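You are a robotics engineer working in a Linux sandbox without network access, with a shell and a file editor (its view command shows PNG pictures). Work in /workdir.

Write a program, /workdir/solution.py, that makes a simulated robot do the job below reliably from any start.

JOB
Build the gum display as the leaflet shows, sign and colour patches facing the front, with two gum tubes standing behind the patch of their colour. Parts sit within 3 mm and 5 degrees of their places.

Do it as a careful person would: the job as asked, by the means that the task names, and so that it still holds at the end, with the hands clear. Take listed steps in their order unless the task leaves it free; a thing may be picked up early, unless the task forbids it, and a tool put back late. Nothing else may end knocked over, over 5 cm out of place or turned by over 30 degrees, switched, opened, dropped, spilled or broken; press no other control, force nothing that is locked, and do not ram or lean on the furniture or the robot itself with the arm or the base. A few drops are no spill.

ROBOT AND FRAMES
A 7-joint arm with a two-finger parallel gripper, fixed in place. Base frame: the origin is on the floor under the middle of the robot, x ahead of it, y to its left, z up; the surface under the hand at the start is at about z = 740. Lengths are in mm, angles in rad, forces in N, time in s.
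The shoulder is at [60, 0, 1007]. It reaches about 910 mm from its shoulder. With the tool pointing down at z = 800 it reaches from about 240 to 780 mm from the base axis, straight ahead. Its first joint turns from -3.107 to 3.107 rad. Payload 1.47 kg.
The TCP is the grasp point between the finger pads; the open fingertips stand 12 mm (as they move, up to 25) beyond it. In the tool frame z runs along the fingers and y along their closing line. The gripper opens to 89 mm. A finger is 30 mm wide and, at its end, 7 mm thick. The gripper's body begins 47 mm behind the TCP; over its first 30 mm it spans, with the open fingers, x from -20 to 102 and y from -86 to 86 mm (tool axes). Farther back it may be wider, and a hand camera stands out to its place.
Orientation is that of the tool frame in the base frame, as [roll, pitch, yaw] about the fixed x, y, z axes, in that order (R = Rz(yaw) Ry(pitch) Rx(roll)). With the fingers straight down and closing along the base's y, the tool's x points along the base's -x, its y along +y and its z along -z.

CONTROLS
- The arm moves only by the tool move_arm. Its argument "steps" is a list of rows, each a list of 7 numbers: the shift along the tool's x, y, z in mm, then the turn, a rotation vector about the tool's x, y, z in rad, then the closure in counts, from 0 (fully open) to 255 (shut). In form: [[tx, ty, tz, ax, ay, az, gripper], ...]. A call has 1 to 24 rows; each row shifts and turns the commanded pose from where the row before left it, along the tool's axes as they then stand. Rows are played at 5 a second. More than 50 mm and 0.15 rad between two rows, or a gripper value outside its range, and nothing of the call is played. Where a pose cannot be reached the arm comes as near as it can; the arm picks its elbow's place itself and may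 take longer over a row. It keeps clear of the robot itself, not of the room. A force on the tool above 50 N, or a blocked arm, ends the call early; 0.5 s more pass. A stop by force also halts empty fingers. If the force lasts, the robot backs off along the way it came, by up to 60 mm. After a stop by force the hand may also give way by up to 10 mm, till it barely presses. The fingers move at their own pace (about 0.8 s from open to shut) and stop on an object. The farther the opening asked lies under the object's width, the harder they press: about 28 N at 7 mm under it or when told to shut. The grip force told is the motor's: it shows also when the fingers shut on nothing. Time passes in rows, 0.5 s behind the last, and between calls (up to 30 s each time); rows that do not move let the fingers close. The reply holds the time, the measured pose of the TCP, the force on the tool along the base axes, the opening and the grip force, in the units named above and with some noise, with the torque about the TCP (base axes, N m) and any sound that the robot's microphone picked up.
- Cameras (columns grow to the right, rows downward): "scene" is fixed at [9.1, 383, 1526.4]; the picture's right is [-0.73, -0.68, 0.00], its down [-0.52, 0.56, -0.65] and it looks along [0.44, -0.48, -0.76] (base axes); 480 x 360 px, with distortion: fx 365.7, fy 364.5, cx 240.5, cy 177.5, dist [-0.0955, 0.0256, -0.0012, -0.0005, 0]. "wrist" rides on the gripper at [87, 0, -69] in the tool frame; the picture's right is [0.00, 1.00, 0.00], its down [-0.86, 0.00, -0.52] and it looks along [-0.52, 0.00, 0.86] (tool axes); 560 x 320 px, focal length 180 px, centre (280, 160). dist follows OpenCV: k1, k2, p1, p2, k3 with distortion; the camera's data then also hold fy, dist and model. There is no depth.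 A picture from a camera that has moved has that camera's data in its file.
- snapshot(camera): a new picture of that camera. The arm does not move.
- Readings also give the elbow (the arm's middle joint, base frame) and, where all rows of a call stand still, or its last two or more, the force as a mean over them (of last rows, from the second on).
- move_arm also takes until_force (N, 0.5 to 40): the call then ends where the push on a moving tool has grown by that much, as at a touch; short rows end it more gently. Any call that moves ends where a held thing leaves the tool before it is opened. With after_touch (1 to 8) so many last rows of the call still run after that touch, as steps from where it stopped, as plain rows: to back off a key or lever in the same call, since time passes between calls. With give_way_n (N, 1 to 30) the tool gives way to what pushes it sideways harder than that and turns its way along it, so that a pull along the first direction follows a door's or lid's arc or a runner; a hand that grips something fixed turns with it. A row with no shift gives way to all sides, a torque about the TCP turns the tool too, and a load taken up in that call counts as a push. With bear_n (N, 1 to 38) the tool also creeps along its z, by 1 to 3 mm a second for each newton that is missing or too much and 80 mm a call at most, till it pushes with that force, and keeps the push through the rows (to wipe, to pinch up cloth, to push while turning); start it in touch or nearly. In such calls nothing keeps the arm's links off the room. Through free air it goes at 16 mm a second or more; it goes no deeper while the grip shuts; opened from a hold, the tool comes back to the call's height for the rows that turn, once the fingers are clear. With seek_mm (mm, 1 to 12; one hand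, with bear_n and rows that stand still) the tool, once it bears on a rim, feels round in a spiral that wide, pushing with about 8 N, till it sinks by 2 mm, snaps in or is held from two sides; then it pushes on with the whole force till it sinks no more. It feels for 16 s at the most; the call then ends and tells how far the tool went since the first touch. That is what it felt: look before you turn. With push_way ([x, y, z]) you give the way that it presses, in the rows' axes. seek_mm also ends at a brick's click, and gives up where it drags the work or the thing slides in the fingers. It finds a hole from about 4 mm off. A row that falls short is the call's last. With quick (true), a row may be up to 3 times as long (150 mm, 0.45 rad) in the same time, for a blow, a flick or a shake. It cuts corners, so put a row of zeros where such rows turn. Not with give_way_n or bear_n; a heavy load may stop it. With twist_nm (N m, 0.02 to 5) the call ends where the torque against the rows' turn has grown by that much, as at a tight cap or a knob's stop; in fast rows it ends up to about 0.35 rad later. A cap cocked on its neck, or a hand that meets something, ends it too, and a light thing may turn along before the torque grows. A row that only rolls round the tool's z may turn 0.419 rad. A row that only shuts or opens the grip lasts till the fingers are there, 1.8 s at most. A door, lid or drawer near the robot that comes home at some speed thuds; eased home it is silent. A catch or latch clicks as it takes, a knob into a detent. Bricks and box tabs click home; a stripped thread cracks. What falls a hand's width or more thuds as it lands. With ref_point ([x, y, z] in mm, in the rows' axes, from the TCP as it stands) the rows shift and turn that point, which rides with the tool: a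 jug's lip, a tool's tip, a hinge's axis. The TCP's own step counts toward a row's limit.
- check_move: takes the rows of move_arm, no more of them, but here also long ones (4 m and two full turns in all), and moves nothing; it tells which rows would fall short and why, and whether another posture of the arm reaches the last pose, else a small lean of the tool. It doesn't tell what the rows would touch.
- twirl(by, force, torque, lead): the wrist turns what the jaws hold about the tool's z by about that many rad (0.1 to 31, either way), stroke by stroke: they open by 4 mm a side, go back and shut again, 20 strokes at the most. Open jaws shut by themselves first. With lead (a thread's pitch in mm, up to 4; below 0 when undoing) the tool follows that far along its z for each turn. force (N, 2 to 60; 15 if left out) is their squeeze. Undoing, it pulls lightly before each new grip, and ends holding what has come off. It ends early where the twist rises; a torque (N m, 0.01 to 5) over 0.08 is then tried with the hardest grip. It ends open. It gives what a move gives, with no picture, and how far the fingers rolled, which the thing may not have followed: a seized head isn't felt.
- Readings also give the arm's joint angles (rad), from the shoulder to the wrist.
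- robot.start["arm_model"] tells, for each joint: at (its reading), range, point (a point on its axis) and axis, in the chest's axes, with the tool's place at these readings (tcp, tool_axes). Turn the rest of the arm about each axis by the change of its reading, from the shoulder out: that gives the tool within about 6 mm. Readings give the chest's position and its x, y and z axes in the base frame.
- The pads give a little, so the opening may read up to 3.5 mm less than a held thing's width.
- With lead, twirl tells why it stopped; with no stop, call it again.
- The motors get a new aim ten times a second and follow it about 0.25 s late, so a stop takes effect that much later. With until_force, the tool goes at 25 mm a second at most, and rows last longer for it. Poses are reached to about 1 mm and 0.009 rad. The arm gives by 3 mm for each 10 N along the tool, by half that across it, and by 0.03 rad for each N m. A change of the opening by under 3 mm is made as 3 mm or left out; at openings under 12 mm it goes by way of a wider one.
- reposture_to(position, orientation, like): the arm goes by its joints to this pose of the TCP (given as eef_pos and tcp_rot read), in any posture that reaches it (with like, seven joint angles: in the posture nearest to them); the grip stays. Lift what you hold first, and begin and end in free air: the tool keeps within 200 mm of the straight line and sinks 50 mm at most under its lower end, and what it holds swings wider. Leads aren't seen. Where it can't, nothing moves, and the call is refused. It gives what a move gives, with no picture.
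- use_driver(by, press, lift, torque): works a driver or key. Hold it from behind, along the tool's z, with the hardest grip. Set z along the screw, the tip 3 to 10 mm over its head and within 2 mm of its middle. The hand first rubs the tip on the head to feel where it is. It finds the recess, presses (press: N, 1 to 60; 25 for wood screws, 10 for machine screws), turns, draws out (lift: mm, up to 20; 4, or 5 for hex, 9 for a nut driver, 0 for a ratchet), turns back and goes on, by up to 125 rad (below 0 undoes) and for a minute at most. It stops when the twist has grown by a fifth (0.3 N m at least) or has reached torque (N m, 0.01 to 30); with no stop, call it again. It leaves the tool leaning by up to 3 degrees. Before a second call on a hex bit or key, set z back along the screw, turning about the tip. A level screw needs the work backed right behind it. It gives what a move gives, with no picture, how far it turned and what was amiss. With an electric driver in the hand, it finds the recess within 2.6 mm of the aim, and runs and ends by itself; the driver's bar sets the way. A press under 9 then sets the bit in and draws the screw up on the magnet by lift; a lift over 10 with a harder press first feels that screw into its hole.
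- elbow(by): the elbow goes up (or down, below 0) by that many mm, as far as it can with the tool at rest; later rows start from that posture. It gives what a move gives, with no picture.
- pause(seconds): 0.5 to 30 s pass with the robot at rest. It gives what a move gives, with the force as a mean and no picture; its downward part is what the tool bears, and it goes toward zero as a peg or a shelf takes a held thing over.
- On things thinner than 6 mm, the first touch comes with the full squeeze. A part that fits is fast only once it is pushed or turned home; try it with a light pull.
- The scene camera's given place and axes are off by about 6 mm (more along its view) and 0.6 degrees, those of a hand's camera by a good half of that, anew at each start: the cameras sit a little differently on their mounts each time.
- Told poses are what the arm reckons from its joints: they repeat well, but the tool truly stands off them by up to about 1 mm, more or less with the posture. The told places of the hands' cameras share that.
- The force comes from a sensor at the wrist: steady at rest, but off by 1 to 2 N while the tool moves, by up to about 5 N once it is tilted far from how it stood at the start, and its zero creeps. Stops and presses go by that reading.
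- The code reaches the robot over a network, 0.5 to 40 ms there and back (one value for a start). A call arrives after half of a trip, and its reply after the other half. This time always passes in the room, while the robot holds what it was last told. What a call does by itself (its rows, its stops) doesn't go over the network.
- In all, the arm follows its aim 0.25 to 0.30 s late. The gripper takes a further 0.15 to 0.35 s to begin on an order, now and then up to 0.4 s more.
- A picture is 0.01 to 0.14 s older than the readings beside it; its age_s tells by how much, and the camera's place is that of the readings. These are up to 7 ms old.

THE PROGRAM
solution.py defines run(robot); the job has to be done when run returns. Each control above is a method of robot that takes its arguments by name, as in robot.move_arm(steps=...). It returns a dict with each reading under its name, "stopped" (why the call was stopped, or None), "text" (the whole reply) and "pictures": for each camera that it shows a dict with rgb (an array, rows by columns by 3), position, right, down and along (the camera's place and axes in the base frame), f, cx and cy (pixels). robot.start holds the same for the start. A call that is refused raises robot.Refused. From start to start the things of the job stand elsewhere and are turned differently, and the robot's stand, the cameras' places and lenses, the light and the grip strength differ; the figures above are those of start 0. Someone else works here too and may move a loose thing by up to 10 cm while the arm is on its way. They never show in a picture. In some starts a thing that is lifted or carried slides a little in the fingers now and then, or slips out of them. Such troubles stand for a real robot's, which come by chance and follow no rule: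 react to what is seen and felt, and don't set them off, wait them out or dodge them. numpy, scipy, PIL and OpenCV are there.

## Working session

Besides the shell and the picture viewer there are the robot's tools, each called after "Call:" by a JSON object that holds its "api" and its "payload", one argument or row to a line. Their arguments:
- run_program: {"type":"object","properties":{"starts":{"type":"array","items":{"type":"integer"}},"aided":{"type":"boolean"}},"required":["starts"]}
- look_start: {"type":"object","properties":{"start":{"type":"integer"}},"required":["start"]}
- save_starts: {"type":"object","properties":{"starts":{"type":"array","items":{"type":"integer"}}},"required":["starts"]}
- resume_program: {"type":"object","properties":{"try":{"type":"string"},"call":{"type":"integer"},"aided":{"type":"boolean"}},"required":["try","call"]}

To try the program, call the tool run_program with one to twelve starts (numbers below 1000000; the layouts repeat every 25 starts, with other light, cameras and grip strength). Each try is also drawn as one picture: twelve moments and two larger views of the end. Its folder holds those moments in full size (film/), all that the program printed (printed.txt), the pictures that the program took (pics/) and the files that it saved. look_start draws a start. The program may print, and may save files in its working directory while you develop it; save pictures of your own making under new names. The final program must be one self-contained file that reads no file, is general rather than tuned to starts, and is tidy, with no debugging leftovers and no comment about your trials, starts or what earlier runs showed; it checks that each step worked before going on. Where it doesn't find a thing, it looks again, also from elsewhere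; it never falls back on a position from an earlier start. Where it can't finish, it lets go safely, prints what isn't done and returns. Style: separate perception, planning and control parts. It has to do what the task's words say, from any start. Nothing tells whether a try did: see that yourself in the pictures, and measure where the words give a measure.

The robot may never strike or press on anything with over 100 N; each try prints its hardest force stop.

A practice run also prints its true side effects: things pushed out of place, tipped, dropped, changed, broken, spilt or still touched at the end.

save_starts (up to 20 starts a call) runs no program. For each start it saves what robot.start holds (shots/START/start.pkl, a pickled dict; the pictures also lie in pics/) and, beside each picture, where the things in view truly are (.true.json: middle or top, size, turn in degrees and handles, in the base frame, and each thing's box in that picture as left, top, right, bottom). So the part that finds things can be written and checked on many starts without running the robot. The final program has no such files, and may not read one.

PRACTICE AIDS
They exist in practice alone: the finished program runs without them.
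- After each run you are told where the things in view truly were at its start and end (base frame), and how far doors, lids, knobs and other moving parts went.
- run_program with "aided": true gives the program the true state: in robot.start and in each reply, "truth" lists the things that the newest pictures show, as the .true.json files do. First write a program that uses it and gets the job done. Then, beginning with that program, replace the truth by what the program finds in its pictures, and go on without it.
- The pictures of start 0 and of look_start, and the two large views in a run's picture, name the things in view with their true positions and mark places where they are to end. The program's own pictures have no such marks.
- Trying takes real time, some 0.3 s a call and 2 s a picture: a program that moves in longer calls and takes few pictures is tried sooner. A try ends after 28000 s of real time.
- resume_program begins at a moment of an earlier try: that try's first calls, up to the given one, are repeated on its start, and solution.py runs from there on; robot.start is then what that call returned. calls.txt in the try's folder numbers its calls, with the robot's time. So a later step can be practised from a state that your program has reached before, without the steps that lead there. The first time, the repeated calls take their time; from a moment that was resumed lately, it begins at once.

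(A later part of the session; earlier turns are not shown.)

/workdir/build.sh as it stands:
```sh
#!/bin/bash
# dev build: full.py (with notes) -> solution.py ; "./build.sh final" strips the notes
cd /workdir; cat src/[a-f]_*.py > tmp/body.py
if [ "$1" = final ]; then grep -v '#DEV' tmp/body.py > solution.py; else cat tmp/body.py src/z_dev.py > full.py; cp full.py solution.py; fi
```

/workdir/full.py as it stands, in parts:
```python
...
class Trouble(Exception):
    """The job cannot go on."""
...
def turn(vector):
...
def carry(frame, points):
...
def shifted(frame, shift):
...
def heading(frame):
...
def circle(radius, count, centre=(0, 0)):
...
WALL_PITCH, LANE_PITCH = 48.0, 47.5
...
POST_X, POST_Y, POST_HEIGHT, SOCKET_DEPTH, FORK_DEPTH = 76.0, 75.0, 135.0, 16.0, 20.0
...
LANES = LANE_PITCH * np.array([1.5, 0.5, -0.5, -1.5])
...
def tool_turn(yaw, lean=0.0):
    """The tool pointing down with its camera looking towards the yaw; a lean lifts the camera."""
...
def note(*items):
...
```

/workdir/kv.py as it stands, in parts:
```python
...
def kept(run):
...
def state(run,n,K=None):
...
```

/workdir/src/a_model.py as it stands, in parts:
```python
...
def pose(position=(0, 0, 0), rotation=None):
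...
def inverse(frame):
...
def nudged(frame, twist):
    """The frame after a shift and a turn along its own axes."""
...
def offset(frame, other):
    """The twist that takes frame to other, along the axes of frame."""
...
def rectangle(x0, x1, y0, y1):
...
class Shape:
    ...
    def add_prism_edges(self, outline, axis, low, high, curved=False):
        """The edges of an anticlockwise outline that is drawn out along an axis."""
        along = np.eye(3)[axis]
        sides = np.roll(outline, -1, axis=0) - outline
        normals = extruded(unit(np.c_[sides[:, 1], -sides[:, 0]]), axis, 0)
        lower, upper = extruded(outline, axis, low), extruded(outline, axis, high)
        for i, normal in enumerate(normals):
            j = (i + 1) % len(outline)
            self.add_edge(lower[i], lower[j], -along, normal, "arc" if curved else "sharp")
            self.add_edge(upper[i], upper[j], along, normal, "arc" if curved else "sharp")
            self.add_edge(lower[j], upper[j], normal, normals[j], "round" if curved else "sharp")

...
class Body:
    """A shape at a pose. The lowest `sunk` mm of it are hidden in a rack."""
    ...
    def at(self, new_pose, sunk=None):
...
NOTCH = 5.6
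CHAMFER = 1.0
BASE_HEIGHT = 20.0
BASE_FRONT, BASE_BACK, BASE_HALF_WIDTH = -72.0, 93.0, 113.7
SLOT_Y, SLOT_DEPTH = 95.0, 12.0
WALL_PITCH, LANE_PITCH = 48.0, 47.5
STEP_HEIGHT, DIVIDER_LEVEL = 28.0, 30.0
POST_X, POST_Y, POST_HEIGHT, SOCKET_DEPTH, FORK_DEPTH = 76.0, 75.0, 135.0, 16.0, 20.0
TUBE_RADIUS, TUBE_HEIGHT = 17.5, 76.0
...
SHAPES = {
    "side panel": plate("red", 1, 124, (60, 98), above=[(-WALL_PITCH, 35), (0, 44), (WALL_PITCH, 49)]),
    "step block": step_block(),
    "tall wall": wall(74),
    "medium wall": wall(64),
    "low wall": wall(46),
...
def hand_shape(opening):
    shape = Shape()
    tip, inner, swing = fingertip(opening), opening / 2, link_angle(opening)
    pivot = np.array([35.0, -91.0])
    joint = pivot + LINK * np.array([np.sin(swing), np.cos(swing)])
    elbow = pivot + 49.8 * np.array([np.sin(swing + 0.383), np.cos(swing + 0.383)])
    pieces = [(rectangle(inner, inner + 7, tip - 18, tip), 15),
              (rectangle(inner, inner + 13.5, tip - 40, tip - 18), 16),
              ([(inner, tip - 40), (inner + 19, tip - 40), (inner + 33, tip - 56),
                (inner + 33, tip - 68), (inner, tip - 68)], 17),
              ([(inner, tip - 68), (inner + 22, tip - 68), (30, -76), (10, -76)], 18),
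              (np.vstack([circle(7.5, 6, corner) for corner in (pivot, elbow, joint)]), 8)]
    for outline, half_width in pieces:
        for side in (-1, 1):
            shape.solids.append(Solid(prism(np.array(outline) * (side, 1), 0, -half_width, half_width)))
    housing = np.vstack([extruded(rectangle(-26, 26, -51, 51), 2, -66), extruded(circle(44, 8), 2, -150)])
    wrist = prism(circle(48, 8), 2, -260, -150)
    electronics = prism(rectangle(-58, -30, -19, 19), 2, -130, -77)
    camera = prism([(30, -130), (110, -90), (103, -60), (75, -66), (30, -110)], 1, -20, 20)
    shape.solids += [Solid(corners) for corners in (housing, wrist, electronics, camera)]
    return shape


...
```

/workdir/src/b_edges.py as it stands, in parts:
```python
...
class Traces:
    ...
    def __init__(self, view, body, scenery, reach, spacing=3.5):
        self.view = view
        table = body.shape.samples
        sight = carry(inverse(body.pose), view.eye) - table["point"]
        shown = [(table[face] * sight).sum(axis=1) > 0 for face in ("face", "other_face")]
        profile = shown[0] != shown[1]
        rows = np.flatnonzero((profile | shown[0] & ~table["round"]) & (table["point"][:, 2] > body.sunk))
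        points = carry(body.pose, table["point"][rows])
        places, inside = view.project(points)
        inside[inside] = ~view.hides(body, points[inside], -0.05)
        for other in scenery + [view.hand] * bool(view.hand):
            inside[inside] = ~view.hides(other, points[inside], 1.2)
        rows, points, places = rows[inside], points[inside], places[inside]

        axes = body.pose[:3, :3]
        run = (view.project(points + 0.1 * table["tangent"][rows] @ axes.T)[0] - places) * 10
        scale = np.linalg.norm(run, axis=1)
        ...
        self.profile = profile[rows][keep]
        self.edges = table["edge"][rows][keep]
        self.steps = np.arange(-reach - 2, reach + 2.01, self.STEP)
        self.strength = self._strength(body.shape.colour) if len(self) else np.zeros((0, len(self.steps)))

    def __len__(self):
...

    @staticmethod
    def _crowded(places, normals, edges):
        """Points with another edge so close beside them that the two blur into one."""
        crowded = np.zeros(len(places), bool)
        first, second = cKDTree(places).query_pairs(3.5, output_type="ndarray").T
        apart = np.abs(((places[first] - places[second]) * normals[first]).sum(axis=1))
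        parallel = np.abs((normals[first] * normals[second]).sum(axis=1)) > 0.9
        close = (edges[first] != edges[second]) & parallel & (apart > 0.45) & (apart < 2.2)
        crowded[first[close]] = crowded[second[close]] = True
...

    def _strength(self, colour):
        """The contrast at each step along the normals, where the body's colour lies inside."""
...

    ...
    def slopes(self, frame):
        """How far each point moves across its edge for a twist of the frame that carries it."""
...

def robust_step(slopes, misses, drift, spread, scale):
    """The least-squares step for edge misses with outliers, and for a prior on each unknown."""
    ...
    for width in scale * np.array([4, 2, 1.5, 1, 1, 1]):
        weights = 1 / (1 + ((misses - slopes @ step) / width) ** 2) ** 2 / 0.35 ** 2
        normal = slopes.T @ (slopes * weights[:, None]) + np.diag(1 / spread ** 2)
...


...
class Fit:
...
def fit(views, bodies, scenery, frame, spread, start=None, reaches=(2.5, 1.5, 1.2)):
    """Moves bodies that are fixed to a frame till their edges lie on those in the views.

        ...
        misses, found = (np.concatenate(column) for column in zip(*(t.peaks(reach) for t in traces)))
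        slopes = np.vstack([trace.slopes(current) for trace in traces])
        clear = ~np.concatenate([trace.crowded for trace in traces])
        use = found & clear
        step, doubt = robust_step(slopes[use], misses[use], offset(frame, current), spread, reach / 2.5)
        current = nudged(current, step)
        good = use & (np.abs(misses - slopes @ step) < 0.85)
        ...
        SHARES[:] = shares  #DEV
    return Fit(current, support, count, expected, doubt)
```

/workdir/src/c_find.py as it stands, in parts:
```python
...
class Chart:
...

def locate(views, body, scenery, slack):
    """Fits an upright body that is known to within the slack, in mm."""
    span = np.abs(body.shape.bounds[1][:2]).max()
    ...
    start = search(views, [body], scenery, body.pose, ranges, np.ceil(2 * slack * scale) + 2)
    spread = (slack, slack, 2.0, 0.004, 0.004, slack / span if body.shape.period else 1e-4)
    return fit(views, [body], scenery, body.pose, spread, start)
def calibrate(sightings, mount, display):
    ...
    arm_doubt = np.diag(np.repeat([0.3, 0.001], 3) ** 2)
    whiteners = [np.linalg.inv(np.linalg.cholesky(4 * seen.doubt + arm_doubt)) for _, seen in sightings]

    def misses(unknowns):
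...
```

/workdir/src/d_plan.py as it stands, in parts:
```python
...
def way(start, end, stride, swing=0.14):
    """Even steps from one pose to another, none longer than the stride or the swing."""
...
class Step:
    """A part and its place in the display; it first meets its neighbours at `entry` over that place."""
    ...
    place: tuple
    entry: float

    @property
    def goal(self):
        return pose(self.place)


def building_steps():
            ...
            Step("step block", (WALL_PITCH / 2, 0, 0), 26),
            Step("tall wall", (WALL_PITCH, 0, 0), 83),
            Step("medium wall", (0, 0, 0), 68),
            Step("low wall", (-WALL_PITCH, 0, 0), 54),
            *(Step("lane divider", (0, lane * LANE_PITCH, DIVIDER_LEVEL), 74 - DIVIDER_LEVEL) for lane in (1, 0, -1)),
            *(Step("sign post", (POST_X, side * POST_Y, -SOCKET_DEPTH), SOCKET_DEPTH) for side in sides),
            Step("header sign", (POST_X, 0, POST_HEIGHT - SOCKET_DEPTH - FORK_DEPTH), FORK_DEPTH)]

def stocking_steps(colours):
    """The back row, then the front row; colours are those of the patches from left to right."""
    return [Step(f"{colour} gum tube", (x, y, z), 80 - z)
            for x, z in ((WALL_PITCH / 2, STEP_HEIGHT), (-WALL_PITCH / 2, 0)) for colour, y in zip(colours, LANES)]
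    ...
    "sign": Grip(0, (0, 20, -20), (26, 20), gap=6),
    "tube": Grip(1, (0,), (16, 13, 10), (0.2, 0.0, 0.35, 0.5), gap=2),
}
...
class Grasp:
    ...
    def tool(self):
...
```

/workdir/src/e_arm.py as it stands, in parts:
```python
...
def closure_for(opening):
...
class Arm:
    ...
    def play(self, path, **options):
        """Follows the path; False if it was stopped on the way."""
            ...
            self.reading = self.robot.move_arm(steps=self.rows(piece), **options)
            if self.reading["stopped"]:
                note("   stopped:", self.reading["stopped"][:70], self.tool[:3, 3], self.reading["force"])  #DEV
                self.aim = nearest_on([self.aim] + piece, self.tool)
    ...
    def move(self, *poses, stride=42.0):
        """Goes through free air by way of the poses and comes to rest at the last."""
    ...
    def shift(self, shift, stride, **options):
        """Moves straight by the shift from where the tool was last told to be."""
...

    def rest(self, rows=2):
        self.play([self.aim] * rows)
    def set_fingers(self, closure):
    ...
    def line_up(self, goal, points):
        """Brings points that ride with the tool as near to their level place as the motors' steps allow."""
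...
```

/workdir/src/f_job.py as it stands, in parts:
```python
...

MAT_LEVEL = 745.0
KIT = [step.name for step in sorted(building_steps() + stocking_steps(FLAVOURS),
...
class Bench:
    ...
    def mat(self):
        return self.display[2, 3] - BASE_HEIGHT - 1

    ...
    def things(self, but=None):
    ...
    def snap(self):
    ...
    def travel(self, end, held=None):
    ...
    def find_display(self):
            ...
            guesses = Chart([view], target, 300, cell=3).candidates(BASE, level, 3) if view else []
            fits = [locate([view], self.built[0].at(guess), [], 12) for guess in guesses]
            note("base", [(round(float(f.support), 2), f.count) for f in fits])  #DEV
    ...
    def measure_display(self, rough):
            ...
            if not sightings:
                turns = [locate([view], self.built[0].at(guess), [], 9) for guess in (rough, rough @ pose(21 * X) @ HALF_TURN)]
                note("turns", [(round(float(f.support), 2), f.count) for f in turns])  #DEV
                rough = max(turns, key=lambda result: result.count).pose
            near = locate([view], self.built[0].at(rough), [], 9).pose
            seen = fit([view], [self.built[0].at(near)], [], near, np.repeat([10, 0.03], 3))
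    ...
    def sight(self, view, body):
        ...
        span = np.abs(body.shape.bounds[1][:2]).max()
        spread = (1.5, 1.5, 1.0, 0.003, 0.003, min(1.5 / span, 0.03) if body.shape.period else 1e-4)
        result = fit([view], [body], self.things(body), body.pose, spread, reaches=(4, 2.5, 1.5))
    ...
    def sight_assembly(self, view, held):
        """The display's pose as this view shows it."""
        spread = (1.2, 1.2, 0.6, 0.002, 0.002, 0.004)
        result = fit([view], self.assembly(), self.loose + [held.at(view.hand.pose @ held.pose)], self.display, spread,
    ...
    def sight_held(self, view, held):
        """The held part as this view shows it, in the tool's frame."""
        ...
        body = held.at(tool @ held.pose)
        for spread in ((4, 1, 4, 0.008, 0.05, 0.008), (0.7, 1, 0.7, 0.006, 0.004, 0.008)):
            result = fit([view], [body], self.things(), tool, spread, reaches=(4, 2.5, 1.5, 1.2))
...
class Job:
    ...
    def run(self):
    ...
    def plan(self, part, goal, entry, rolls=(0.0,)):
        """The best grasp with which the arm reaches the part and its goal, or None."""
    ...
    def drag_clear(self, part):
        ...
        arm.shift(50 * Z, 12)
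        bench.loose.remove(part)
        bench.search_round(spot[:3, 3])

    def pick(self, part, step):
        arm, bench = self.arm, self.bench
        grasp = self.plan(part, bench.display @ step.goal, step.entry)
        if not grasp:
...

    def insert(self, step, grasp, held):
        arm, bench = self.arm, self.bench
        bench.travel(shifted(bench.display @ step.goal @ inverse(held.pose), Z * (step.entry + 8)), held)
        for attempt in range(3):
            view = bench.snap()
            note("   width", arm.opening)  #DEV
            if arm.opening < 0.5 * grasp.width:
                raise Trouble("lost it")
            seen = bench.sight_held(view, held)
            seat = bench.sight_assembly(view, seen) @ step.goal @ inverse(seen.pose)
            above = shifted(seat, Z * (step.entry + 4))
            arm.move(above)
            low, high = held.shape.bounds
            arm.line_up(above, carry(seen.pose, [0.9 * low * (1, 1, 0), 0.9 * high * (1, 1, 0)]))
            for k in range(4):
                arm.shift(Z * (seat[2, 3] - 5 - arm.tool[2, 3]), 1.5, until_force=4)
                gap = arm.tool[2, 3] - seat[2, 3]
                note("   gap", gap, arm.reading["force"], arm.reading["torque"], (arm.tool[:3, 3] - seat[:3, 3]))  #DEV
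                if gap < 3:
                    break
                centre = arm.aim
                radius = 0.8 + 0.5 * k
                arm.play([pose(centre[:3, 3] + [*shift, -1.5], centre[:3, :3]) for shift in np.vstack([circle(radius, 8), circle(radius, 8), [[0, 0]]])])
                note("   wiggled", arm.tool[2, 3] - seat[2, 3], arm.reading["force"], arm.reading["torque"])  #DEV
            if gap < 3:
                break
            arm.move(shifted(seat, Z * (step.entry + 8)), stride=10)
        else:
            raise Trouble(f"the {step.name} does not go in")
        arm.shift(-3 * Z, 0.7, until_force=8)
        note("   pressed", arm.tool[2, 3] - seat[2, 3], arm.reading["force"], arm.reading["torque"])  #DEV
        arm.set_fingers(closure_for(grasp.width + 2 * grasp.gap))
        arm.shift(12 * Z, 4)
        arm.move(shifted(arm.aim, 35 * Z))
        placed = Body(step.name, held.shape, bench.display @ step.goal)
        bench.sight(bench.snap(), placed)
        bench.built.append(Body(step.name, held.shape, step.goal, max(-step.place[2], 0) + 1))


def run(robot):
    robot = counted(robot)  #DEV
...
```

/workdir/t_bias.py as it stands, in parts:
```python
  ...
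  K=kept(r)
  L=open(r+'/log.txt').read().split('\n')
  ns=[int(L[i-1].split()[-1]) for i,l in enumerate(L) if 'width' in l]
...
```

```bash
cd /workdir && python3 - <<'E'
import re
def sub(path,pairs):
    s=open(path).read()
    for a,b in pairs:
        assert s.count(a)==1,(path,a,s.count(a))
        s=s.replace(a,b)
    open(path,'w').write(s)
sub('src/a_model.py',[
("CHAMFER = 1.0","CHAMFER = 1.5"),
("BASE_HEIGHT = 20.0","BASE_HEIGHT = 22.0"),
("SLOT_Y, SLOT_DEPTH = 95.0, 12.0","SLOT_Y, SLOT_DEPTH = 95.0, 14.0"),
("76.0, 75.0, 135.0, 16.0, 20.0","76.0, 75.0, 135.0, 14.0, 30.0"),
("""        for i, normal in enumerate(normals):
            j = (i + 1) % len(outline)
""","""        for i, normal in enumerate(normals):
            j = (i + 1) % len(outline)
            blunt = normal @ normals[j] > 0.35 and max(abs(normal[2]), abs(normals[j][2])) > 0.9
"""),
('normals[j], "round" if curved else "sharp")','normals[j], "round" if curved or blunt else "sharp")'),
("""[(rectangle(inner, inner + 7, tip - 18, tip), 15),
              (rectangle(inner, inner + 13.5, tip - 40, tip - 18), 16),""","""[(rectangle(inner, inner + 7, tip - 8, tip), 15),
              (rectangle(inner, inner + 11.5, tip - 40, tip - 8), 16),"""),
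])
sub('src/b_edges.py',[
("""        self.edges = table["edge"][rows][keep]
""","""        self.trust = self._trust(self.normals, table["edge"][rows][keep])
"""),
("""    def _strength(self, colour):""","""    @staticmethod
    def _trust(normals, edges):
        \"\"\"A weight for each point: the points of one straight stretch share their errors.\"\"\"
        stretch = 16 * edges + np.rint(np.arctan2(normals[:, 1], normals[:, 0]) * 4 / np.pi) % 8
        _, member, size = np.unique(stretch, return_inverse=True, return_counts=True)
        return 1 / (1 + size[member] / 6)

    def _strength(self, colour):"""),
("def robust_step(slopes, misses, drift, spread, scale):","def robust_step(slopes, misses, trust, drift, spread, scale):"),
("weights = 1 / (1 + ((misses","weights = trust / (1 + ((misses"),
("""    spread tells how far the frame is expected to lie from where it is given.\"\"\"""","""    spread tells how far the frame is expected to lie from where it is given. Blur makes
    outlines look a little wider or narrower than they are; that swell is a seventh unknown.\"\"\""""),
("""        slopes = np.vstack([trace.slopes(current) for trace in traces])
""","""        slopes = np.vstack([np.c_[trace.slopes(current), trace.profile] for trace in traces])
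        trust = np.concatenate([trace.trust for trace in traces])
"""),
("""        step, doubt = robust_step(slopes[use], misses[use], offset(frame, current), spread, reach / 2.5)
        current = nudged(current, step)""","""        step, doubt = robust_step(slopes[use], misses[use], trust[use], np.r_[offset(frame, current), 0],
                                  np.r_[spread, 0.4], reach / 2.5)
        current = nudged(current, step[:6])"""),
("return Fit(current, support, count, expected, doubt)","return Fit(current, support, count, expected, doubt[:6, :6])"),
])
sub('src/c_find.py',[
("np.linalg.cholesky(4 * seen.doubt + arm_doubt)","np.linalg.cholesky(2 * seen.doubt + arm_doubt)"),
("spread = (slack, slack, 2.0, 0.004, 0.004,","spread = (slack, slack, rise, 0.002, 0.002,"),
("def locate(views, body, scenery, slack):\n    \"\"\"Fits an upright body that is known to within the slack, in mm.\"\"\"",
 "def locate(views, body, scenery, slack, rise=0.2):\n    \"\"\"Fits an upright body whose place is known to within the slack, and its height to within the rise.\"\"\""),
])
sub('src/f_job.py',[
("return self.display[2, 3] - BASE_HEIGHT - 1","return self.display[2, 3] - BASE_HEIGHT"),
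("self.built[0].at(guess), [], 12)","self.built[0].at(guess), [], 12, 4)"),
("self.built[0].at(guess), [], 9) for","self.built[0].at(guess), [], 9, 4) for"),
("self.built[0].at(rough), [], 9).pose","self.built[0].at(rough), [], 9, 4).pose"),
("spread = (1.5, 1.5, 1.0, 0.003, 0.003,","spread = (1.5, 1.5, 0.1, 0.002, 0.002,"),
("spread = (1.2, 1.2, 0.6, 0.002, 0.002, 0.004)","spread = (1.2, 1.2, 0.1, 0.0003, 0.0003, 0.004)"),
("MAT_LEVEL = 745.0","MAT_LEVEL = 747.0"),
])
E
./build.sh; export OMP_NUM_THREADS=1; cat > t_held.py <<'E'
from kv import *
import sys,re
for r in sys.argv[1:]:
  K=kept(r)
  L=open(r+'/log.txt').read().split('\n')
  for i,l in enumerate(L):
    if l.startswith('====='): name=l[6:l.index(' (')]
    if l.startswith('grasp'):
        q=[float(x) for x in re.findall(r'-?\d+\.?\d*',l)]; hold=pose(q[:3],tool_turn(*np.radians(q[3:5])))
    if 'width' in l:
        n=int(L[i-1].split()[-1])
        v,b,lo,k=state(r,n,K)
        body=Body(name,SHAPES[name],k['tool']@inverse(hold))
        out=[]
        for spread in ((4, 1, 4, 0.008, 0.05, 0.008), (1.5, 1, 0.1, 0.006, 0.001, 0.008)):
            res=fit([v],[body],b+lo,k['tool'],spread,reaches=(4,2.5,1.5,1.2))
            out+=[(offset(k['tool'],res.pose)*[1,1,1,1e3,1e3,1e3])[[0,2,4]],(np.sqrt(np.diag(res.doubt))*[1,1,1,1e3,1e3,1e3])[[0,2,4]],round(res.support,2)]
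        print(n,name[:11].ljust(11),*out)
E
python3 t_held.py runs/015_start0 runs/015_start19
```

```text
69 side panel  [ 0.5  -0.85 10.73] [0.62 0.67 3.24] 0.71 [-0.74  0.    0.05] [0.14 0.1  0.99] 0.8
86 side panel  [ 0.78  0.01 17.87] [0.3  0.36 1.98] 0.79 [-0.07 -0.01  0.03] [0.13 0.1  0.99] 0.73
104 step block  [-0.49 -1.13 -1.59] [0.07 0.21 3.29] 0.98 [-0.66 -0.03  0.14] [0.06 0.1  0.98] 0.86
125 tall wall   [ -1.87   2.72 -36.67] [ 0.55  0.7  11.07] 0.79 [-0.18 -0.02 -0.11] [0.14 0.1  0.99] 0.89
149 medium wall [-0.75  0.27 14.35] [0.53 0.57 7.81] 0.92 [-0.94  0.    0.06] [0.12 0.1  1.  ] 0.87
176 low wall    [ 0.56  0.17 12.01] [0.47 0.56 7.76] 0.88 [0.42 0.01 0.09] [0.1 0.1 1. ] 0.88
199 lane divide [ -0.18  -1.22 -12.85] [0.09 0.65 8.08] 0.77 [-0.1   0.01  0.03] [0.06 0.1  0.99] 0.76
217 lane divide [ -2.92   3.25 -16.59] [0.61 0.76 3.77] 0.87 [ 0.12 -0.   -0.01] [0.17 0.1  0.95] 0.82
245 lane divide [ -2.36   1.98 -15.35] [0.57 0.72 3.72] 0.83 [-0.34 -0.01 -0.07] [0.2  0.1  0.99] 0.73
266 sign post   [ 1.09 -0.8  77.72] [ 1.81  1.29 20.77] 0.69 [ 0.46 -0.    0.01] [0.18 0.1  1.  ] 0.58
284 sign post   [ -2.91   1.32 139.61] [ 2.36  1.44 20.86] 0.52 [ 1.47 -0.    0.19] [0.17 0.1  0.96] 0.67
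300 header sign [  0.     0.43 -13.2 ] [ 4.    3.55 39.19] 0.75 [-0.    0.   -0.01] [1.5 0.1 1. ] 0.75
323 teal gum tu [ -1.71   2.57 -20.5 ] [0.5  0.6  3.69] 0.83 [0.71 0.01 0.09] [0.14 0.1  0.97] 0.76
342 orange gum  [-0.84  0.24  8.97] [0.61 0.68 3.84] 0.81 [-0.15 -0.    0.15] [0.14 0.1  0.96] 0.78
366 purple gum  [-0.19  1.57 12.19] [0.56 0.68 4.74] 0.75 [1.8  0.02 0.24] [0.16 0.1  0.99] 0.7
389 white gum t [-0.67  0.32  6.75] [0.63 0.71 3.66] 0.93 [-0.09  0.    0.15] [0.14 0.1  0.96] 0.8
402 white gum t [-0.9   0.51  7.36] [0.61 0.67 3.87] 0.93 [-0.06  0.    0.13] [0.14 0.1  0.96] 0.78
423 teal gum tu [-2.36  1.36 -9.03] [0.62 0.72 4.33] 0.85 [-1.47  0.01 -0.1 ] [0.15 0.1  0.97] 0.74
444 orange gum  [-1.03  0.49 11.51] [0.54 0.61 4.08] 0.76 [-0.07 -0.    0.23] [0.15 0.1  0.98] 0.84
467 purple gum  [ -2.04   1.14 -10.16] [0.55 0.65 4.25] 0.84 [-1.13  0.   -0.12] [0.15 0.1  0.98] 0.79
487 white gum t [-0.65  1.05  6.72] [0.65 0.68 4.53] 0.77 [ 0.76  0.   -0.06] [0.14 0.1  0.97] 0.77
69 side panel  [-1.99  3.45  9.89] [0.3  0.37 2.12] 0.78 [-0.13  0.02  0.06] [0.13 0.1  0.95] 0.61
97 side panel  [ -0.92   1.12 -20.94] [0.32 0.53 7.68] 0.81 [-0.22 -0.01 -0.12] [0.1  0.1  0.99] 0.74
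116 step block  [ 0.92 -0.58 -3.61] [0.07 0.19 3.09] 0.96 [ 0.83 -0.02 -0.08] [0.06 0.1  0.97] 0.91
133 tall wall   [-1.9   3.82  3.11] [ 0.78  0.87 10.3 ] 0.76 [0.18 0.01 0.07] [0.17 0.1  0.99] 0.67
147 tall wall   [ -2.47   3.4  -32.11] [ 0.92  1.29 14.91] 0.76 [0.35 0.01 0.06] [0.15 0.1  0.98] 0.66
163 tall wall   [-1.17  1.85 -7.5 ] [ 1.13  1.43 15.42] 0.66 [ 0.05  0.   -0.02] [0.14 0.1  1.  ] 0.62
```

```bash
cd /workdir && cat > sub.py <<'E'
def sub(path,pairs):
    s=open(path).read()
    for a,b in pairs:
        assert s.count(a)==1,(path,a,s.count(a))
        s=s.replace(a,b)
    open(path,'w').write(s)
def between(path,start,end,new):
    s=open(path).read()
    assert s.count(start)==1,(start,s.count(start))
    i=s.index(start); j=s.index(end,i+1) if end else len(s)
    open(path,'w').write(s[:i]+new+s[j:])
E
python3 - <<'E'
from sub import *
sub('src/d_plan.py',[
("""    entry: float

    @property
    def goal(self):
        return pose(self.place)
""","""    entry: float
    sidestep: float = 0.0  # to the left, just over the place, to let a finger past a neighbour

    @property
    def goal(self):
        return pose(self.place)
"""),
("Step(f\"{colour} gum tube\", (x, y, z), 80 - z)","Step(f\"{colour} gum tube\", (x, y, z), 80 - z, -2.5 * (y < LANES[0]))"),
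("POST_HEIGHT - SOCKET_DEPTH - FORK_DEPTH), FORK_DEPTH)","POST_HEIGHT - SOCKET_DEPTH - FORK_DEPTH), FORK_DEPTH)"),
("(WALL_PITCH, 0, 0), 83)","(WALL_PITCH, 0, 0), 81)"),
("(0, 0, 0), 68)","(0, 0, 0), 66)"),
("(-WALL_PITCH, 0, 0), 54)","(-WALL_PITCH, 0, 0), 52)"),
("(0.2, 0.0, 0.35, 0.5), gap=2)","(0.2, 0.0, 0.35, 0.5), gap=1.8)"),
])
sub('src/f_job.py',[
("grasp = self.plan(part, bench.display @ step.goal, step.entry)","grasp = self.plan(part, bench.display @ step.goal @ pose(Y * step.sidestep), step.entry)"),
("""        bench.loose.remove(part)
        arm.shift(Z * (part.sunk + 8), 4, until_force=15)
        note("   lifted", arm.opening, arm.reading["force"])  #DEV
""","""        bench.loose.remove(part)
        note("   A")
        held = bench.sight_held(bench.snap(), held)
        arm.shift(Z * (part.sunk + 8), 4, until_force=15)
        note("   lifted", arm.opening, arm.reading["force"], arm.reading["text"][-200:] if "sound" in arm.reading["text"].lower() else "")  #DEV
"""),
("((4, 1, 4, 0.008, 0.05, 0.008), (0.7, 1, 0.7, 0.006, 0.004, 0.008))","((4, 1, 4, 0.008, 0.05, 0.008), (1.0, 1, 0.1, 0.004, 0.001, 0.006))"),
])
between('src/f_job.py',"    def insert(self, step, grasp, held):","def run(robot):",'''    def insert(self, step, grasp, held):
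        arm, bench = self.arm, self.bench
        bench.travel(shifted(bench.display @ step.goal @ inverse(held.pose), Z * (step.entry + 8)), held)
        for attempt in range(3):
            view = bench.snap()
            note("   width", arm.opening)  #DEV
            if arm.opening < 0.5 * grasp.width:
                raise Trouble("lost it")
            seen = bench.sight_held(view, held)
            seat = bench.sight_assembly(view, seen) @ step.goal @ inverse(seen.pose)
            above = shifted(seat, Z * (step.entry + 4))
            arm.move(above)
            low, high = held.shape.bounds
            arm.line_up(above, carry(seen.pose, [0.9 * low * (1, 1, 0), 0.9 * high * (1, 1, 0)]))
            if self.lower(seat, bench.display[:3, 1] * step.sidestep):
                break
            arm.move(shifted(seat, Z * (step.entry + 8)), stride=10)
        else:
            raise Trouble(f"the {step.name} does not go in")
        arm.shift(-3 * Z, 0.7, until_force=8)
        note("   pressed", arm.tool[2, 3] - seat[2, 3], arm.reading["force"], arm.reading["torque"])  #DEV
        arm.set_fingers(closure_for(grasp.width + 2 * grasp.gap))
        arm.shift(12 * Z, 4)
        arm.move(shifted(arm.aim, 35 * Z))
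        placed = Body(step.name, held.shape, bench.display @ step.goal)
        view = bench.snap()
        result = fit([view], [placed], bench.things(), placed.pose, (0.7, 0.7, 3, 0.03, 0.03, 0.005) if placed.shape.period else (3, 3, 0.1, 0.002, 0.002, 1e-4), reaches=(4, 2.5, 1.5))
        note("   placed", offset(placed.pose, result.pose) * [1, 1, 1, 1e3, 1e3, 1e3], result.support)
        bench.built.append(Body(step.name, held.shape, step.goal, max(-step.place[2], 0) + 1))

    def lower(self, seat, sidestep):
        """Lowers the held part, feeling round for the way in where it is stopped; True once it is down."""
        arm = self.arm
        bottom = shifted(arm.aim, Z * (seat[2, 3] - arm.tool[2, 3]))
        stops = [(24 * Z, 0), (16 * Z, 1), (2 * Z, 1), (1 * Z, 0)] if sidestep.any() else []
        arm.feel(*(shifted(bottom, rise + share * sidestep) for rise, share in stops), shifted(bottom, -5 * Z))
        level, probes = np.inf, []
        for _ in range(24):
            gap = arm.tool[2, 3] - seat[2, 3]
            note("   gap", gap, arm.reading["force"], arm.reading["torque"], (arm.tool[:3, 3] - seat[:3, 3]))  #DEV
            if gap < 3.5:
                return True
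            if gap < level - 2:
                level, centre = gap, arm.tool[:3, 3]
                probes = [(0, 0), *circle(2.2, 4), *circle(3.2, 8)[1::2]]
            if not probes:
                break
            spot = pose(centre + turn(Z * heading(self.bench.display)) @ (*probes.pop(0), 1.5), arm.aim[:3, :3])
            arm.shift(1.5 * Z, 2)
            arm.feel(spot, shifted(spot, -Z * (level + 6.5)))
        return False


''')
sub('src/e_arm.py',[
("    def rest(self, rows=2):",'''    def feel(self, *poses, force=4.0):
        """Goes slowly by way of the poses till the tool touches something; False if it did."""
        path = []
        for before, after in zip((self.aim,) + poses, poses):
            path += way(before, after, 1.8)
        return self.play(path, until_force=force)

    def rest(self, rows=2):'''),
("""            if self.reading["stopped"]:
""","""            if "heard" in self.reading["text"].lower() or "thud" in self.reading["text"]: note("SOUND", self.reading["text"])  #DEV
            if self.reading["stopped"]:
"""),
('self.reading["stopped"][:70]','self.reading["stopped"].replace("the force on the tool changed by as much as was asked", "touch")[:110]'),
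])
E
./build.sh
```

```text
(no output)
```

Call:
{"api": "run_program", "payload": {
  "starts": [19,2,3,5]
}}

```text
start 19: the program ran to its end; ended at 221 s after 182 calls; force stops 0; side effects: gd cheek1 is still touched; picture: runs/017_start19/film.png
truly, at the start (base frame, mm): side panel middle [719.0, 175.0, 802.0], turned -45.0 degrees; side panel middle [800.0, 94.0, 802.0], turned -45.0 degrees; step block middle [409.0, 457.0, 763.0], turned -45.0 degrees; low wall middle [299.0, 309.0, 776.0], turned -45.0 degrees; medium wall middle [353.0, 363.0, 785.0], turned -45.0 degrees; tall wall middle [326.0, 336.0, 790.0], turned -45.0 degrees; lane divider middle [692.0, 202.0, 777.0], turned -45.0 degrees; lane divider middle [746.0, 148.0, 777.0], turned -45.0 degrees; lane divider middle [773.0, 121.0, 777.0], turned -45.0 degrees; sign post middle [435.0, 541.0, 820.0], turned -45.0 degrees; sign post middle [491.0, 484.0, 820.0], turned -45.0 degrees; header sign middle [380.0, 390.0, 789.0], turned -45.0 degrees; teal gum tube middle [605.0, 113.0, 787.0], turned -10.0 degrees; teal gum tube middle [605.0, 17.0, 787.0], turned -61.0 degrees; orange gum tube middle [708.0, 36.0, 787.0], turned 34.0 degrees; orange gum tube middle [509.0, 113.0, 787.0], turned -95.0 degrees
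truly, at the end (base frame, mm): side panel middle [661.0, 251.0, 806.0], turned -45.0 degrees; side panel middle [527.0, 385.0, 815.0], turned -45.0 degrees; step block middle [409.0, 457.0, 763.0], turned -45.0 degrees; low wall middle [299.0, 309.0, 776.0], turned -45.0 degrees; medium wall middle [353.0, 363.0, 785.0], turned -45.0 degrees; tall wall middle [326.0, 336.0, 790.0], turned -45.0 degrees; lane divider middle [692.0, 202.0, 777.0], turned -45.0 degrees; sign post middle [435.0, 541.0, 820.0], turned -45.0 degrees; sign post middle [491.0, 484.0, 820.0], turned -45.0 degrees; header sign middle [380.0, 390.0, 789.0], turned -45.0 degrees; teal gum tube middle [605.0, 113.0, 787.0], turned -10.0 degrees; teal gum tube middle [605.0, 17.0, 787.0], turned -61.0 degrees; orange gum tube middle [708.0, 36.0, 787.0], turned 34.0 degrees; orange gum tube middle [509.0, 113.0, 787.0], turned -95.0 degrees; purple gum tube middle [653.0, -31.0, 787.0], turned -44.0 degrees; purple gum tube middle [653.0, 65.0, 787.0], turned 7.0 degrees
Not finished: the side panel does not go in

start 2: the program ran to its end; ended at 792 s after 497 calls; force stops 0; side effects: none; picture: runs/017_start2/film.png
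truly, at the start (base frame, mm): side panel middle [648.0, 245.0, 802.0], turned -45.0 degrees; side panel middle [729.0, 165.0, 802.0], turned -45.0 degrees; step block middle [338.0, 528.0, 763.0], turned -45.0 degrees; low wall middle [228.0, 380.0, 776.0], turned -45.0 degrees; medium wall middle [282.0, 434.0, 785.0], turned -45.0 degrees; tall wall middle [255.0, 407.0, 790.0], turned -45.0 degrees; lane divider middle [621.0, 272.0, 777.0], turned -45.0 degrees; lane divider middle [675.0, 219.0, 777.0], turned -45.0 degrees; lane divider middle [702.0, 192.0, 777.0], turned -45.0 degrees; sign post middle [364.0, 612.0, 820.0], turned -45.0 degrees; sign post middle [421.0, 555.0, 820.0], turned -45.0 degrees; header sign middle [309.0, 460.0, 789.0], turned -45.0 degrees; teal gum tube middle [528.0, 197.0, 787.0], turned -129.0 degrees; teal gum tube middle [535.0, 88.0, 787.0], turned -61.0 degrees; orange gum tube middle [616.0, 86.0, 787.0], turned -138.0 degrees; orange gum tube middle [438.0, 184.0, 787.0], turned -95.0 degrees
truly, at the end (base frame, mm): side panel middle [590.0, 322.0, 806.0], turned -45.0 degrees; side panel middle [456.0, 457.0, 806.0], turned -45.0 degrees; step block middle [540.0, 406.0, 785.0], turned -45.0 degrees; low wall middle [489.0, 356.0, 794.0], turned -45.0 degrees; medium wall middle [523.0, 390.0, 803.0], turned -45.0 degrees; tall wall middle [557.0, 424.0, 808.0], turned -45.0 degrees; lane divider middle [490.0, 423.0, 825.0], turned -45.0 degrees; lane divider middle [523.0, 390.0, 825.0], turned -45.0 degrees; lane divider middle [557.0, 356.0, 825.0], turned -45.0 degrees; sign post middle [524.0, 496.0, 824.0], turned -45.0 degrees; sign post middle [630.0, 390.0, 824.0], turned -44.0 degrees; header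 sign middle [577.0, 443.0, 898.0], turned -45.0 degrees; teal gum tube middle [489.0, 456.0, 837.0], turned -74.0 degrees; teal gum tube middle [454.0, 421.0, 809.0], turned -24.0 degrees; orange gum tube middle [487.0, 388.0, 809.0], turned -129.0 degrees; orange gum tube middle [520.0, 425.0, 837.0], turned -73.0 degrees

start 3: the program ran to its end; ended at 543 s after 379 calls; force stops 0; side effects: gd divider1 is still touched; picture: runs/017_start3/film.png
truly, at the start (base frame, mm): side panel middle [482.0, -285.0, 802.0], turned -90.0 degrees; side panel middle [482.0, -399.0, 802.0], turned -90.0 degrees; step block middle [462.0, 134.0, 763.0], turned -90.0 degrees; low wall middle [280.0, 107.0, 776.0], turned -90.0 degrees; medium wall middle [356.0, 107.0, 785.0], turned -90.0 degrees; tall wall middle [318.0, 107.0, 790.0], turned -90.0 degrees; lane divider middle [482.0, -247.0, 777.0], turned -90.0 degrees; lane divider middle [482.0, -323.0, 777.0], turned -90.0 degrees; lane divider middle [482.0, -361.0, 777.0], turned -90.0 degrees; sign post middle [540.0, 175.0, 820.0], turned -90.0 degrees; sign post middle [540.0, 95.0, 820.0], turned -90.0 degrees; header sign middle [394.0, 107.0, 789.0], turned -90.0 degrees; teal gum tube middle [377.0, -246.0, 787.0], turned -55.0 degrees; teal gum tube middle [290.0, -316.0, 787.0], turned -106.0 degrees; orange gum tube middle [358.0, -384.0, 787.0], turned -21.0 degrees; orange gum tube middle [290.0, -180.0, 787.0], turned -140.0 degrees
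truly, at the end (base frame, mm): side panel middle [496.0, -191.0, 806.0], turned -90.0 degrees; side panel middle [496.0, -1.0, 806.0], turned -90.0 degrees; step block middle [519.0, -96.0, 785.0], turned -90.0 degrees; low wall middle [448.0, -96.0, 794.0], turned -90.0 degrees; medium wall middle [496.0, -96.0, 803.0], turned -90.0 degrees; tall wall middle [544.0, -96.0, 808.0], turned -90.0 degrees; lane divider middle [496.0, -49.0, 825.0], turned -90.0 degrees; lane divider middle [500.0, -95.0, 874.0], turned -90.0 degrees; lane divider middle [482.0, -361.0, 777.0], turned -90.0 degrees; sign post middle [540.0, 175.0, 820.0], turned -90.0 degrees; sign post middle [540.0, 95.0, 820.0], turned -90.0 degrees; header sign middle [394.0, 107.0, 789.0], turned -90.0 degrees; teal gum tube middle [377.0, -246.0, 787.0], turned -55.0 degrees; teal gum tube middle [290.0, -316.0, 787.0], turned -106.0 degrees; orange gum tube middle [358.0, -384.0, 787.0], turned -21.0 degrees; orange gum tube middle [290.0, -180.0, 787.0], turned -140.0 degrees
Not finished: the lane divider does not go in

start 5: the program ran to its end; ended at 807 s after 509 calls; force stops 0; side effects: none; picture: runs/017_start5/film.png
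truly, at the start (base frame, mm): side panel middle [648.0, 175.0, 802.0], turned -45.0 degrees; side panel middle [729.0, 94.0, 802.0], turned -45.0 degrees; step block middle [338.0, 457.0, 763.0], turned -45.0 degrees; low wall middle [228.0, 309.0, 776.0], turned -45.0 degrees; medium wall middle [282.0, 363.0, 785.0], turned -45.0 degrees; tall wall middle [255.0, 336.0, 790.0], turned -45.0 degrees; lane divider middle [622.0, 202.0, 777.0], turned -45.0 degrees; lane divider middle [675.0, 148.0, 777.0], turned -45.0 degrees; lane divider middle [702.0, 121.0, 777.0], turned -45.0 degrees; sign post middle [364.0, 541.0, 820.0], turned -45.0 degrees; sign post middle [421.0, 484.0, 820.0], turned -45.0 degrees; header sign middle [309.0, 390.0, 789.0], turned -45.0 degrees; teal gum tube middle [535.0, 113.0, 787.0], turned -10.0 degrees; teal gum tube middle [535.0, 17.0, 787.0], turned -61.0 degrees; orange gum tube middle [631.0, 17.0, 787.0], turned 24.0 degrees; orange gum tube middle [438.0, 113.0, 787.0], turned -95.0 degrees
truly, at the end (base frame, mm): side panel middle [591.0, 252.0, 806.0], turned -45.0 degrees; side panel middle [456.0, 386.0, 806.0], turned -45.0 degrees; step block middle [540.0, 336.0, 785.0], turned -45.0 degrees; low wall middle [489.0, 285.0, 794.0], turned -45.0 degrees; medium wall middle [523.0, 318.0, 803.0], turned -45.0 degrees; tall wall middle [557.0, 352.0, 808.0], turned -45.0 degrees; lane divider middle [490.0, 352.0, 825.0], turned -45.0 degrees; lane divider middle [523.0, 318.0, 825.0], turned -45.0 degrees; lane divider middle [557.0, 285.0, 825.0], turned -45.0 degrees; sign post middle [524.0, 425.0, 824.0], turned -46.0 degrees; sign post middle [630.0, 319.0, 824.0], turned -45.0 degrees; header sign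 middle [577.0, 373.0, 898.0], turned -45.0 degrees; teal gum tube middle [490.0, 387.0, 837.0], turned 22.0 degrees; teal gum tube middle [456.0, 353.0, 809.0], turned -19.0 degrees; orange gum tube middle [491.0, 321.0, 809.0], turned 67.0 degrees; orange gum tube middle [523.0, 354.0, 837.0], turned -64.0 degrees
```

```bash
cd /workdir; sed -n '/side panel (0, 95/,$p' runs/017_start19/log.txt | grep -v "^check\|see .* tube" | cut -c1-170 | head -48; echo ....; sed -n '/divider (0, 0.0/,$p' runs/017_start3/log.txt | grep -v "^check\|see .* tube\|stopped" | cut -c1-170 | head -40
```

```text
===== side panel (0, 95.0, -14.0) call 83
grasp [-2.28  0.   78.05] [180.    17.19] [15. 15.]
   snap 94
   see side panel [ 0.32  1.06  0.01 -0.31  0.23 -0.92] 0.71 64 72 [0.55 0.92 0.88]
   at grasp [-0.07  0.4   0.64  1.38  3.56 -3.74]
   closed 4.7 26.4 [0.3, 0.0, 0.4] [-0.07  0.4   0.64  1.97  3.56 -5.65]
   A
   snap 98
   held [  0.09   0.03  -1.97   1.73 -28.06   4.6 ] [0.18 0.14 0.31 5.86 5.87 2.74] 0.91 66
   held [ 0.02  0.06 -0.01 -0.62  0.01  4.02] [0.11 0.15 0.1  3.78 1.   2.75] 0.77 57
   lifted 4.7 [0.1, -0.1, -0.3] 
move error [-0.24 -0.23  1.79 -1.05 -3.64  2.27]
   snap 103
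   width 4.7
   held [ -0.22   0.06   0.58   0.72 -97.66   0.47] [ 0.32  0.19  0.39  7.23 19.97  3.4 ] 0.58 36
   held [ 1.31  0.11  0.01  0.69  0.02 -0.46] [0.27 0.21 0.1  3.78 1.   5.3 ] 0.2 13
   display [-0.19 -0.89  0.05 -0.05  0.01 -1.  ] 0.73 252
move error [ -0.99   0.39  -1.26  -4.3  -14.67   3.67]
   line up [-0.59 -0.38 -0.74 -0.25] [ 2.41 -3.66 -1.1 ]
   line up [ 0.04 -0.02  0.08 -0.05] [-2.08 -3.67 -0.14]
   stopped: stopped in row 5: touch; the commanded pose now lies on the row's line, as far along as the tool got [524.1 383.2 848.2] [1.9, 2.6, 0.6]
   gap 13.91 [1.9, 2.6, 0.6] [0.21, -0.19, 0.01] [-0.24 -0.37 13.91]
   stopped: stopped in row 5: touch; the commanded pose now lies on the row's line, as far along as the tool got [523.8 382.9 848. ] [2.7, 2.5, -0.2]
   gap 13.71 [2.7, 2.5, -0.2] [0.21, -0.14, 0.01] [-0.54 -0.67 13.71]
   stopped: stopped in row 6: touch; the commanded pose now lies on the row's line, as far along as the tool got [524.1 382.8 848.1] [0.4, 0.1, 1.0]
   gap 13.81 [0.4, 0.1, 1.0] [0.06, 0.0, 0.03] [-0.24 -0.77 13.81]
   stopped: stopped in row 5: touch; the commanded pose now lies on the row's line, as far along as the tool got [523.5 384.  848.4] [0.6, -0.3, 0.5]
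   gap 14.11 [0.6, -0.3, 0.5] [-0.03, 0.02, 0.02] [-0.84  0.43 14.11]
   stopped: stopped in row 7: touch; the commanded pose now lies on the row's line, as far along as the tool got [523.1 383.3 848. ] [2.3, 1.5, -0.8]
   gap 13.71 [2.3, 1.5, -0.8] [0.13, -0.11, 0.03] [-1.24 -0.27 13.71]
   stopped: stopped in row 5: touch; the commanded pose now lies on the row's line, as far along as the tool got [525.  382.3 848.4] [-1.6, 0.8, 1.1]
   gap 14.11 [-1.6, 0.8, 1.1] [0.14, 0.13, 0.0] [ 0.66 -1.27 14.11]
   stopped: stopped in row 5: touch; the commanded pose now lies on the row's line, as far along as the tool got [524.8 384.7 849.4] [-0.4, -2.7, -0.7]
   gap 15.11 [-0.4, -2.7, -0.7] [-0.18, 0.1, 0.1] [ 0.46  1.13 15.11]
   stopped: stopped in row 8: touch; the commanded pose now lies on the row's line, as far along as the tool got [522.7 384.4 848.3] [2.2, -1.7, 0.0]
   gap 14.01 [2.2, -1.7, 0.0] [-0.12, -0.15, 0.12] [-1.64  0.83 14.01]
   stopped: stopped in row 6: touch; the commanded pose now lies on the row's line, as far along as the tool got [522.7 383.1 848.3] [1.8, 1.6, 0.8]
   gap 14.01 [1.8, 1.6, 0.8] [0.02, -0.02, 0.02] [-1.64 -0.47 14.01]
   stopped: stopped in row 5: touch; the commanded pose now lies on the row's line, as far along as the tool got [524.6 382.6 848.3] [-1.7, 1.0, 1.4]
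   gap 14.01 [-1.7, 1.0, 1.4] [0.14, 0.06, 0.07] [ 0.26 -0.97 14.01]
move error [ 1.13 -1.88 -2.56 -7.92 20.32 -4.03]
   snap 128
   width 5.2
   held [ -0.63   0.06   1.72  -2.89 -22.64  -0.84] [0.32 0.21 0.53 6.46 8.97 4.05] 0.5 33
   held [ 0.19  0.22  0.02 -0.05  0.08 -1.91] [0.11 0.21 0.1  3.78 0.99 4.97] 0.26 18
   display [-1.08 -1.04  0.02 -0.04 -0.    2.88] 0.79 294
move error [ 0.08 -1.11  1.8   4.3   6.3  -3.33]
   line up [0.05 1.31 0.21 1.16] [ 4.22 -0.72  3.34]
....
===== lane divider (0, 0.0, 30.0) call 298
grasp [24.    0.   45.42] [180.   0.] [5.5  9.96]
   snap 301
   see lane divider [-0.3   0.38 -0.    0.29 -0.42 -5.37] 0.81 48 54 [0.75 0.87 0.88]
   at grasp [-0.36  0.08  0.08  1.23 -2.18 -4.24]
   closed 4.8 20.1 [-0.4, 0.2, 0.2] [-0.36  0.08  0.08  1.24 -2.17  4.76]
   A
   snap 305
   held [ -1.99   0.67   4.34   2.27 -29.8    1.68] [0.64 0.14 0.88 4.64 4.3  3.89] 0.91 34
   held [-0.49  0.64  0.    0.11  0.05  0.78] [0.19 0.18 0.1  3.21 0.99 5.36] 0.83 37
   lifted 4.8 [-0.4, 0.1, -0.2] 
   snap 308
   width 4.8
   held [ 1.58 -0.12 -1.6   1.34 52.85  1.63] [ 1.87  0.2   2.79  4.47 15.55  6.26] 0.83 42
   held [-1.21 -0.01 -0.01  0.56  0.05  0.22] [0.17 0.18 0.1  3.2  1.   5.41] 0.74 39
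   display [ 0.13 -0.53  0.19 -0.04 -0.08 -2.69] 0.75 502
   line up [0.46 0.52 0.47 0.11] [-2.51 -0.67  3.87]
   line up [ 0.48 -0.11  0.46  0.34] [-2.53 -0.67 -4.13]
   line up [-0.52  0.29 -0.54  0.74] [-2.53 -0.67 -4.13]
   line up [ 0.26 -0.48  0.27 -0.89] [-2.51 -0.67  3.87]
   gap 24.82 [-0.7, -0.2, 0.5] [0.03, -0.05, 0.03] [ 0.4  -0.43 24.82]
   gap 24.82 [-0.6, 0.7, 0.4] [-0.01, -0.06, 0.03] [ 0.2  -0.53 24.82]
   gap 25.02 [-0.4, 0.8, 0.3] [0.01, -0.02, 0.04] [ 2.7  -0.53 25.02]
   gap 24.92 [-0.1, -0.4, 0.3] [-0.02, 0.01, 0.02] [-0.1   0.17 24.92]
   gap 24.72 [-0.5, 0.3, 0.3] [0.0, -0.04, 0.04] [-1.6  -0.73 24.72]
   gap 25.72 [-0.4, 2.3, 0.0] [0.14, -0.03, 0.07] [-0.5  -1.13 25.72]
   gap 25.02 [-0.2, -0.3, 0.6] [0.04, -0.02, 0.03] [ 4.5  -0.53 25.02]
   gap 24.92 [-0.2, -2.6, -0.8] [-0.07, -0.02, 0.04] [-3.1   1.37 24.92]
   gap 24.02 [-0.6, 1.0, 0.0] [0.04, -0.06, 0.05] [-2.6  -0.63 24.02]
   gap 25.32 [-0.8, 2.7, -0.1] [0.06, -0.09, 0.07] [ 2.6  -1.03 25.32]
   snap 335
   width 4.8
   held [ 0.39 -0.12  0.38 -1.53 63.02  4.57] [0.6  0.15 0.67 4.51 3.26 4.35] 0.92 42
   held [-1.23  0.06 -0.01 -0.04  0.04 -0.35] [0.17 0.13 0.1  3.29 1.   3.74] 0.74 40
   display [ 0.   -0.53  0.29  0.02  0.02 -2.09] 0.82 548
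move error [ 0.91  0.78 -0.28  0.14 -0.76  0.85]
   line up [0.27 0.39 0.27 0.3 ] [ 0.14 -0.76  0.85]
   gap 24.62 [-0.9, -0.1, 0.5] [-0.02, -0.15, 0.02] [ 0.3  -0.21 24.62]
   gap 24.62 [-0.7, -0.2, 0.4] [0.03, -0.1, 0.02] [ 0.4  -0.11 24.62]
   gap 25.02 [-0.6, 0.1, 0.4] [-0.05, -0.06, 0.02] [ 2.9   0.09 25.02]
```

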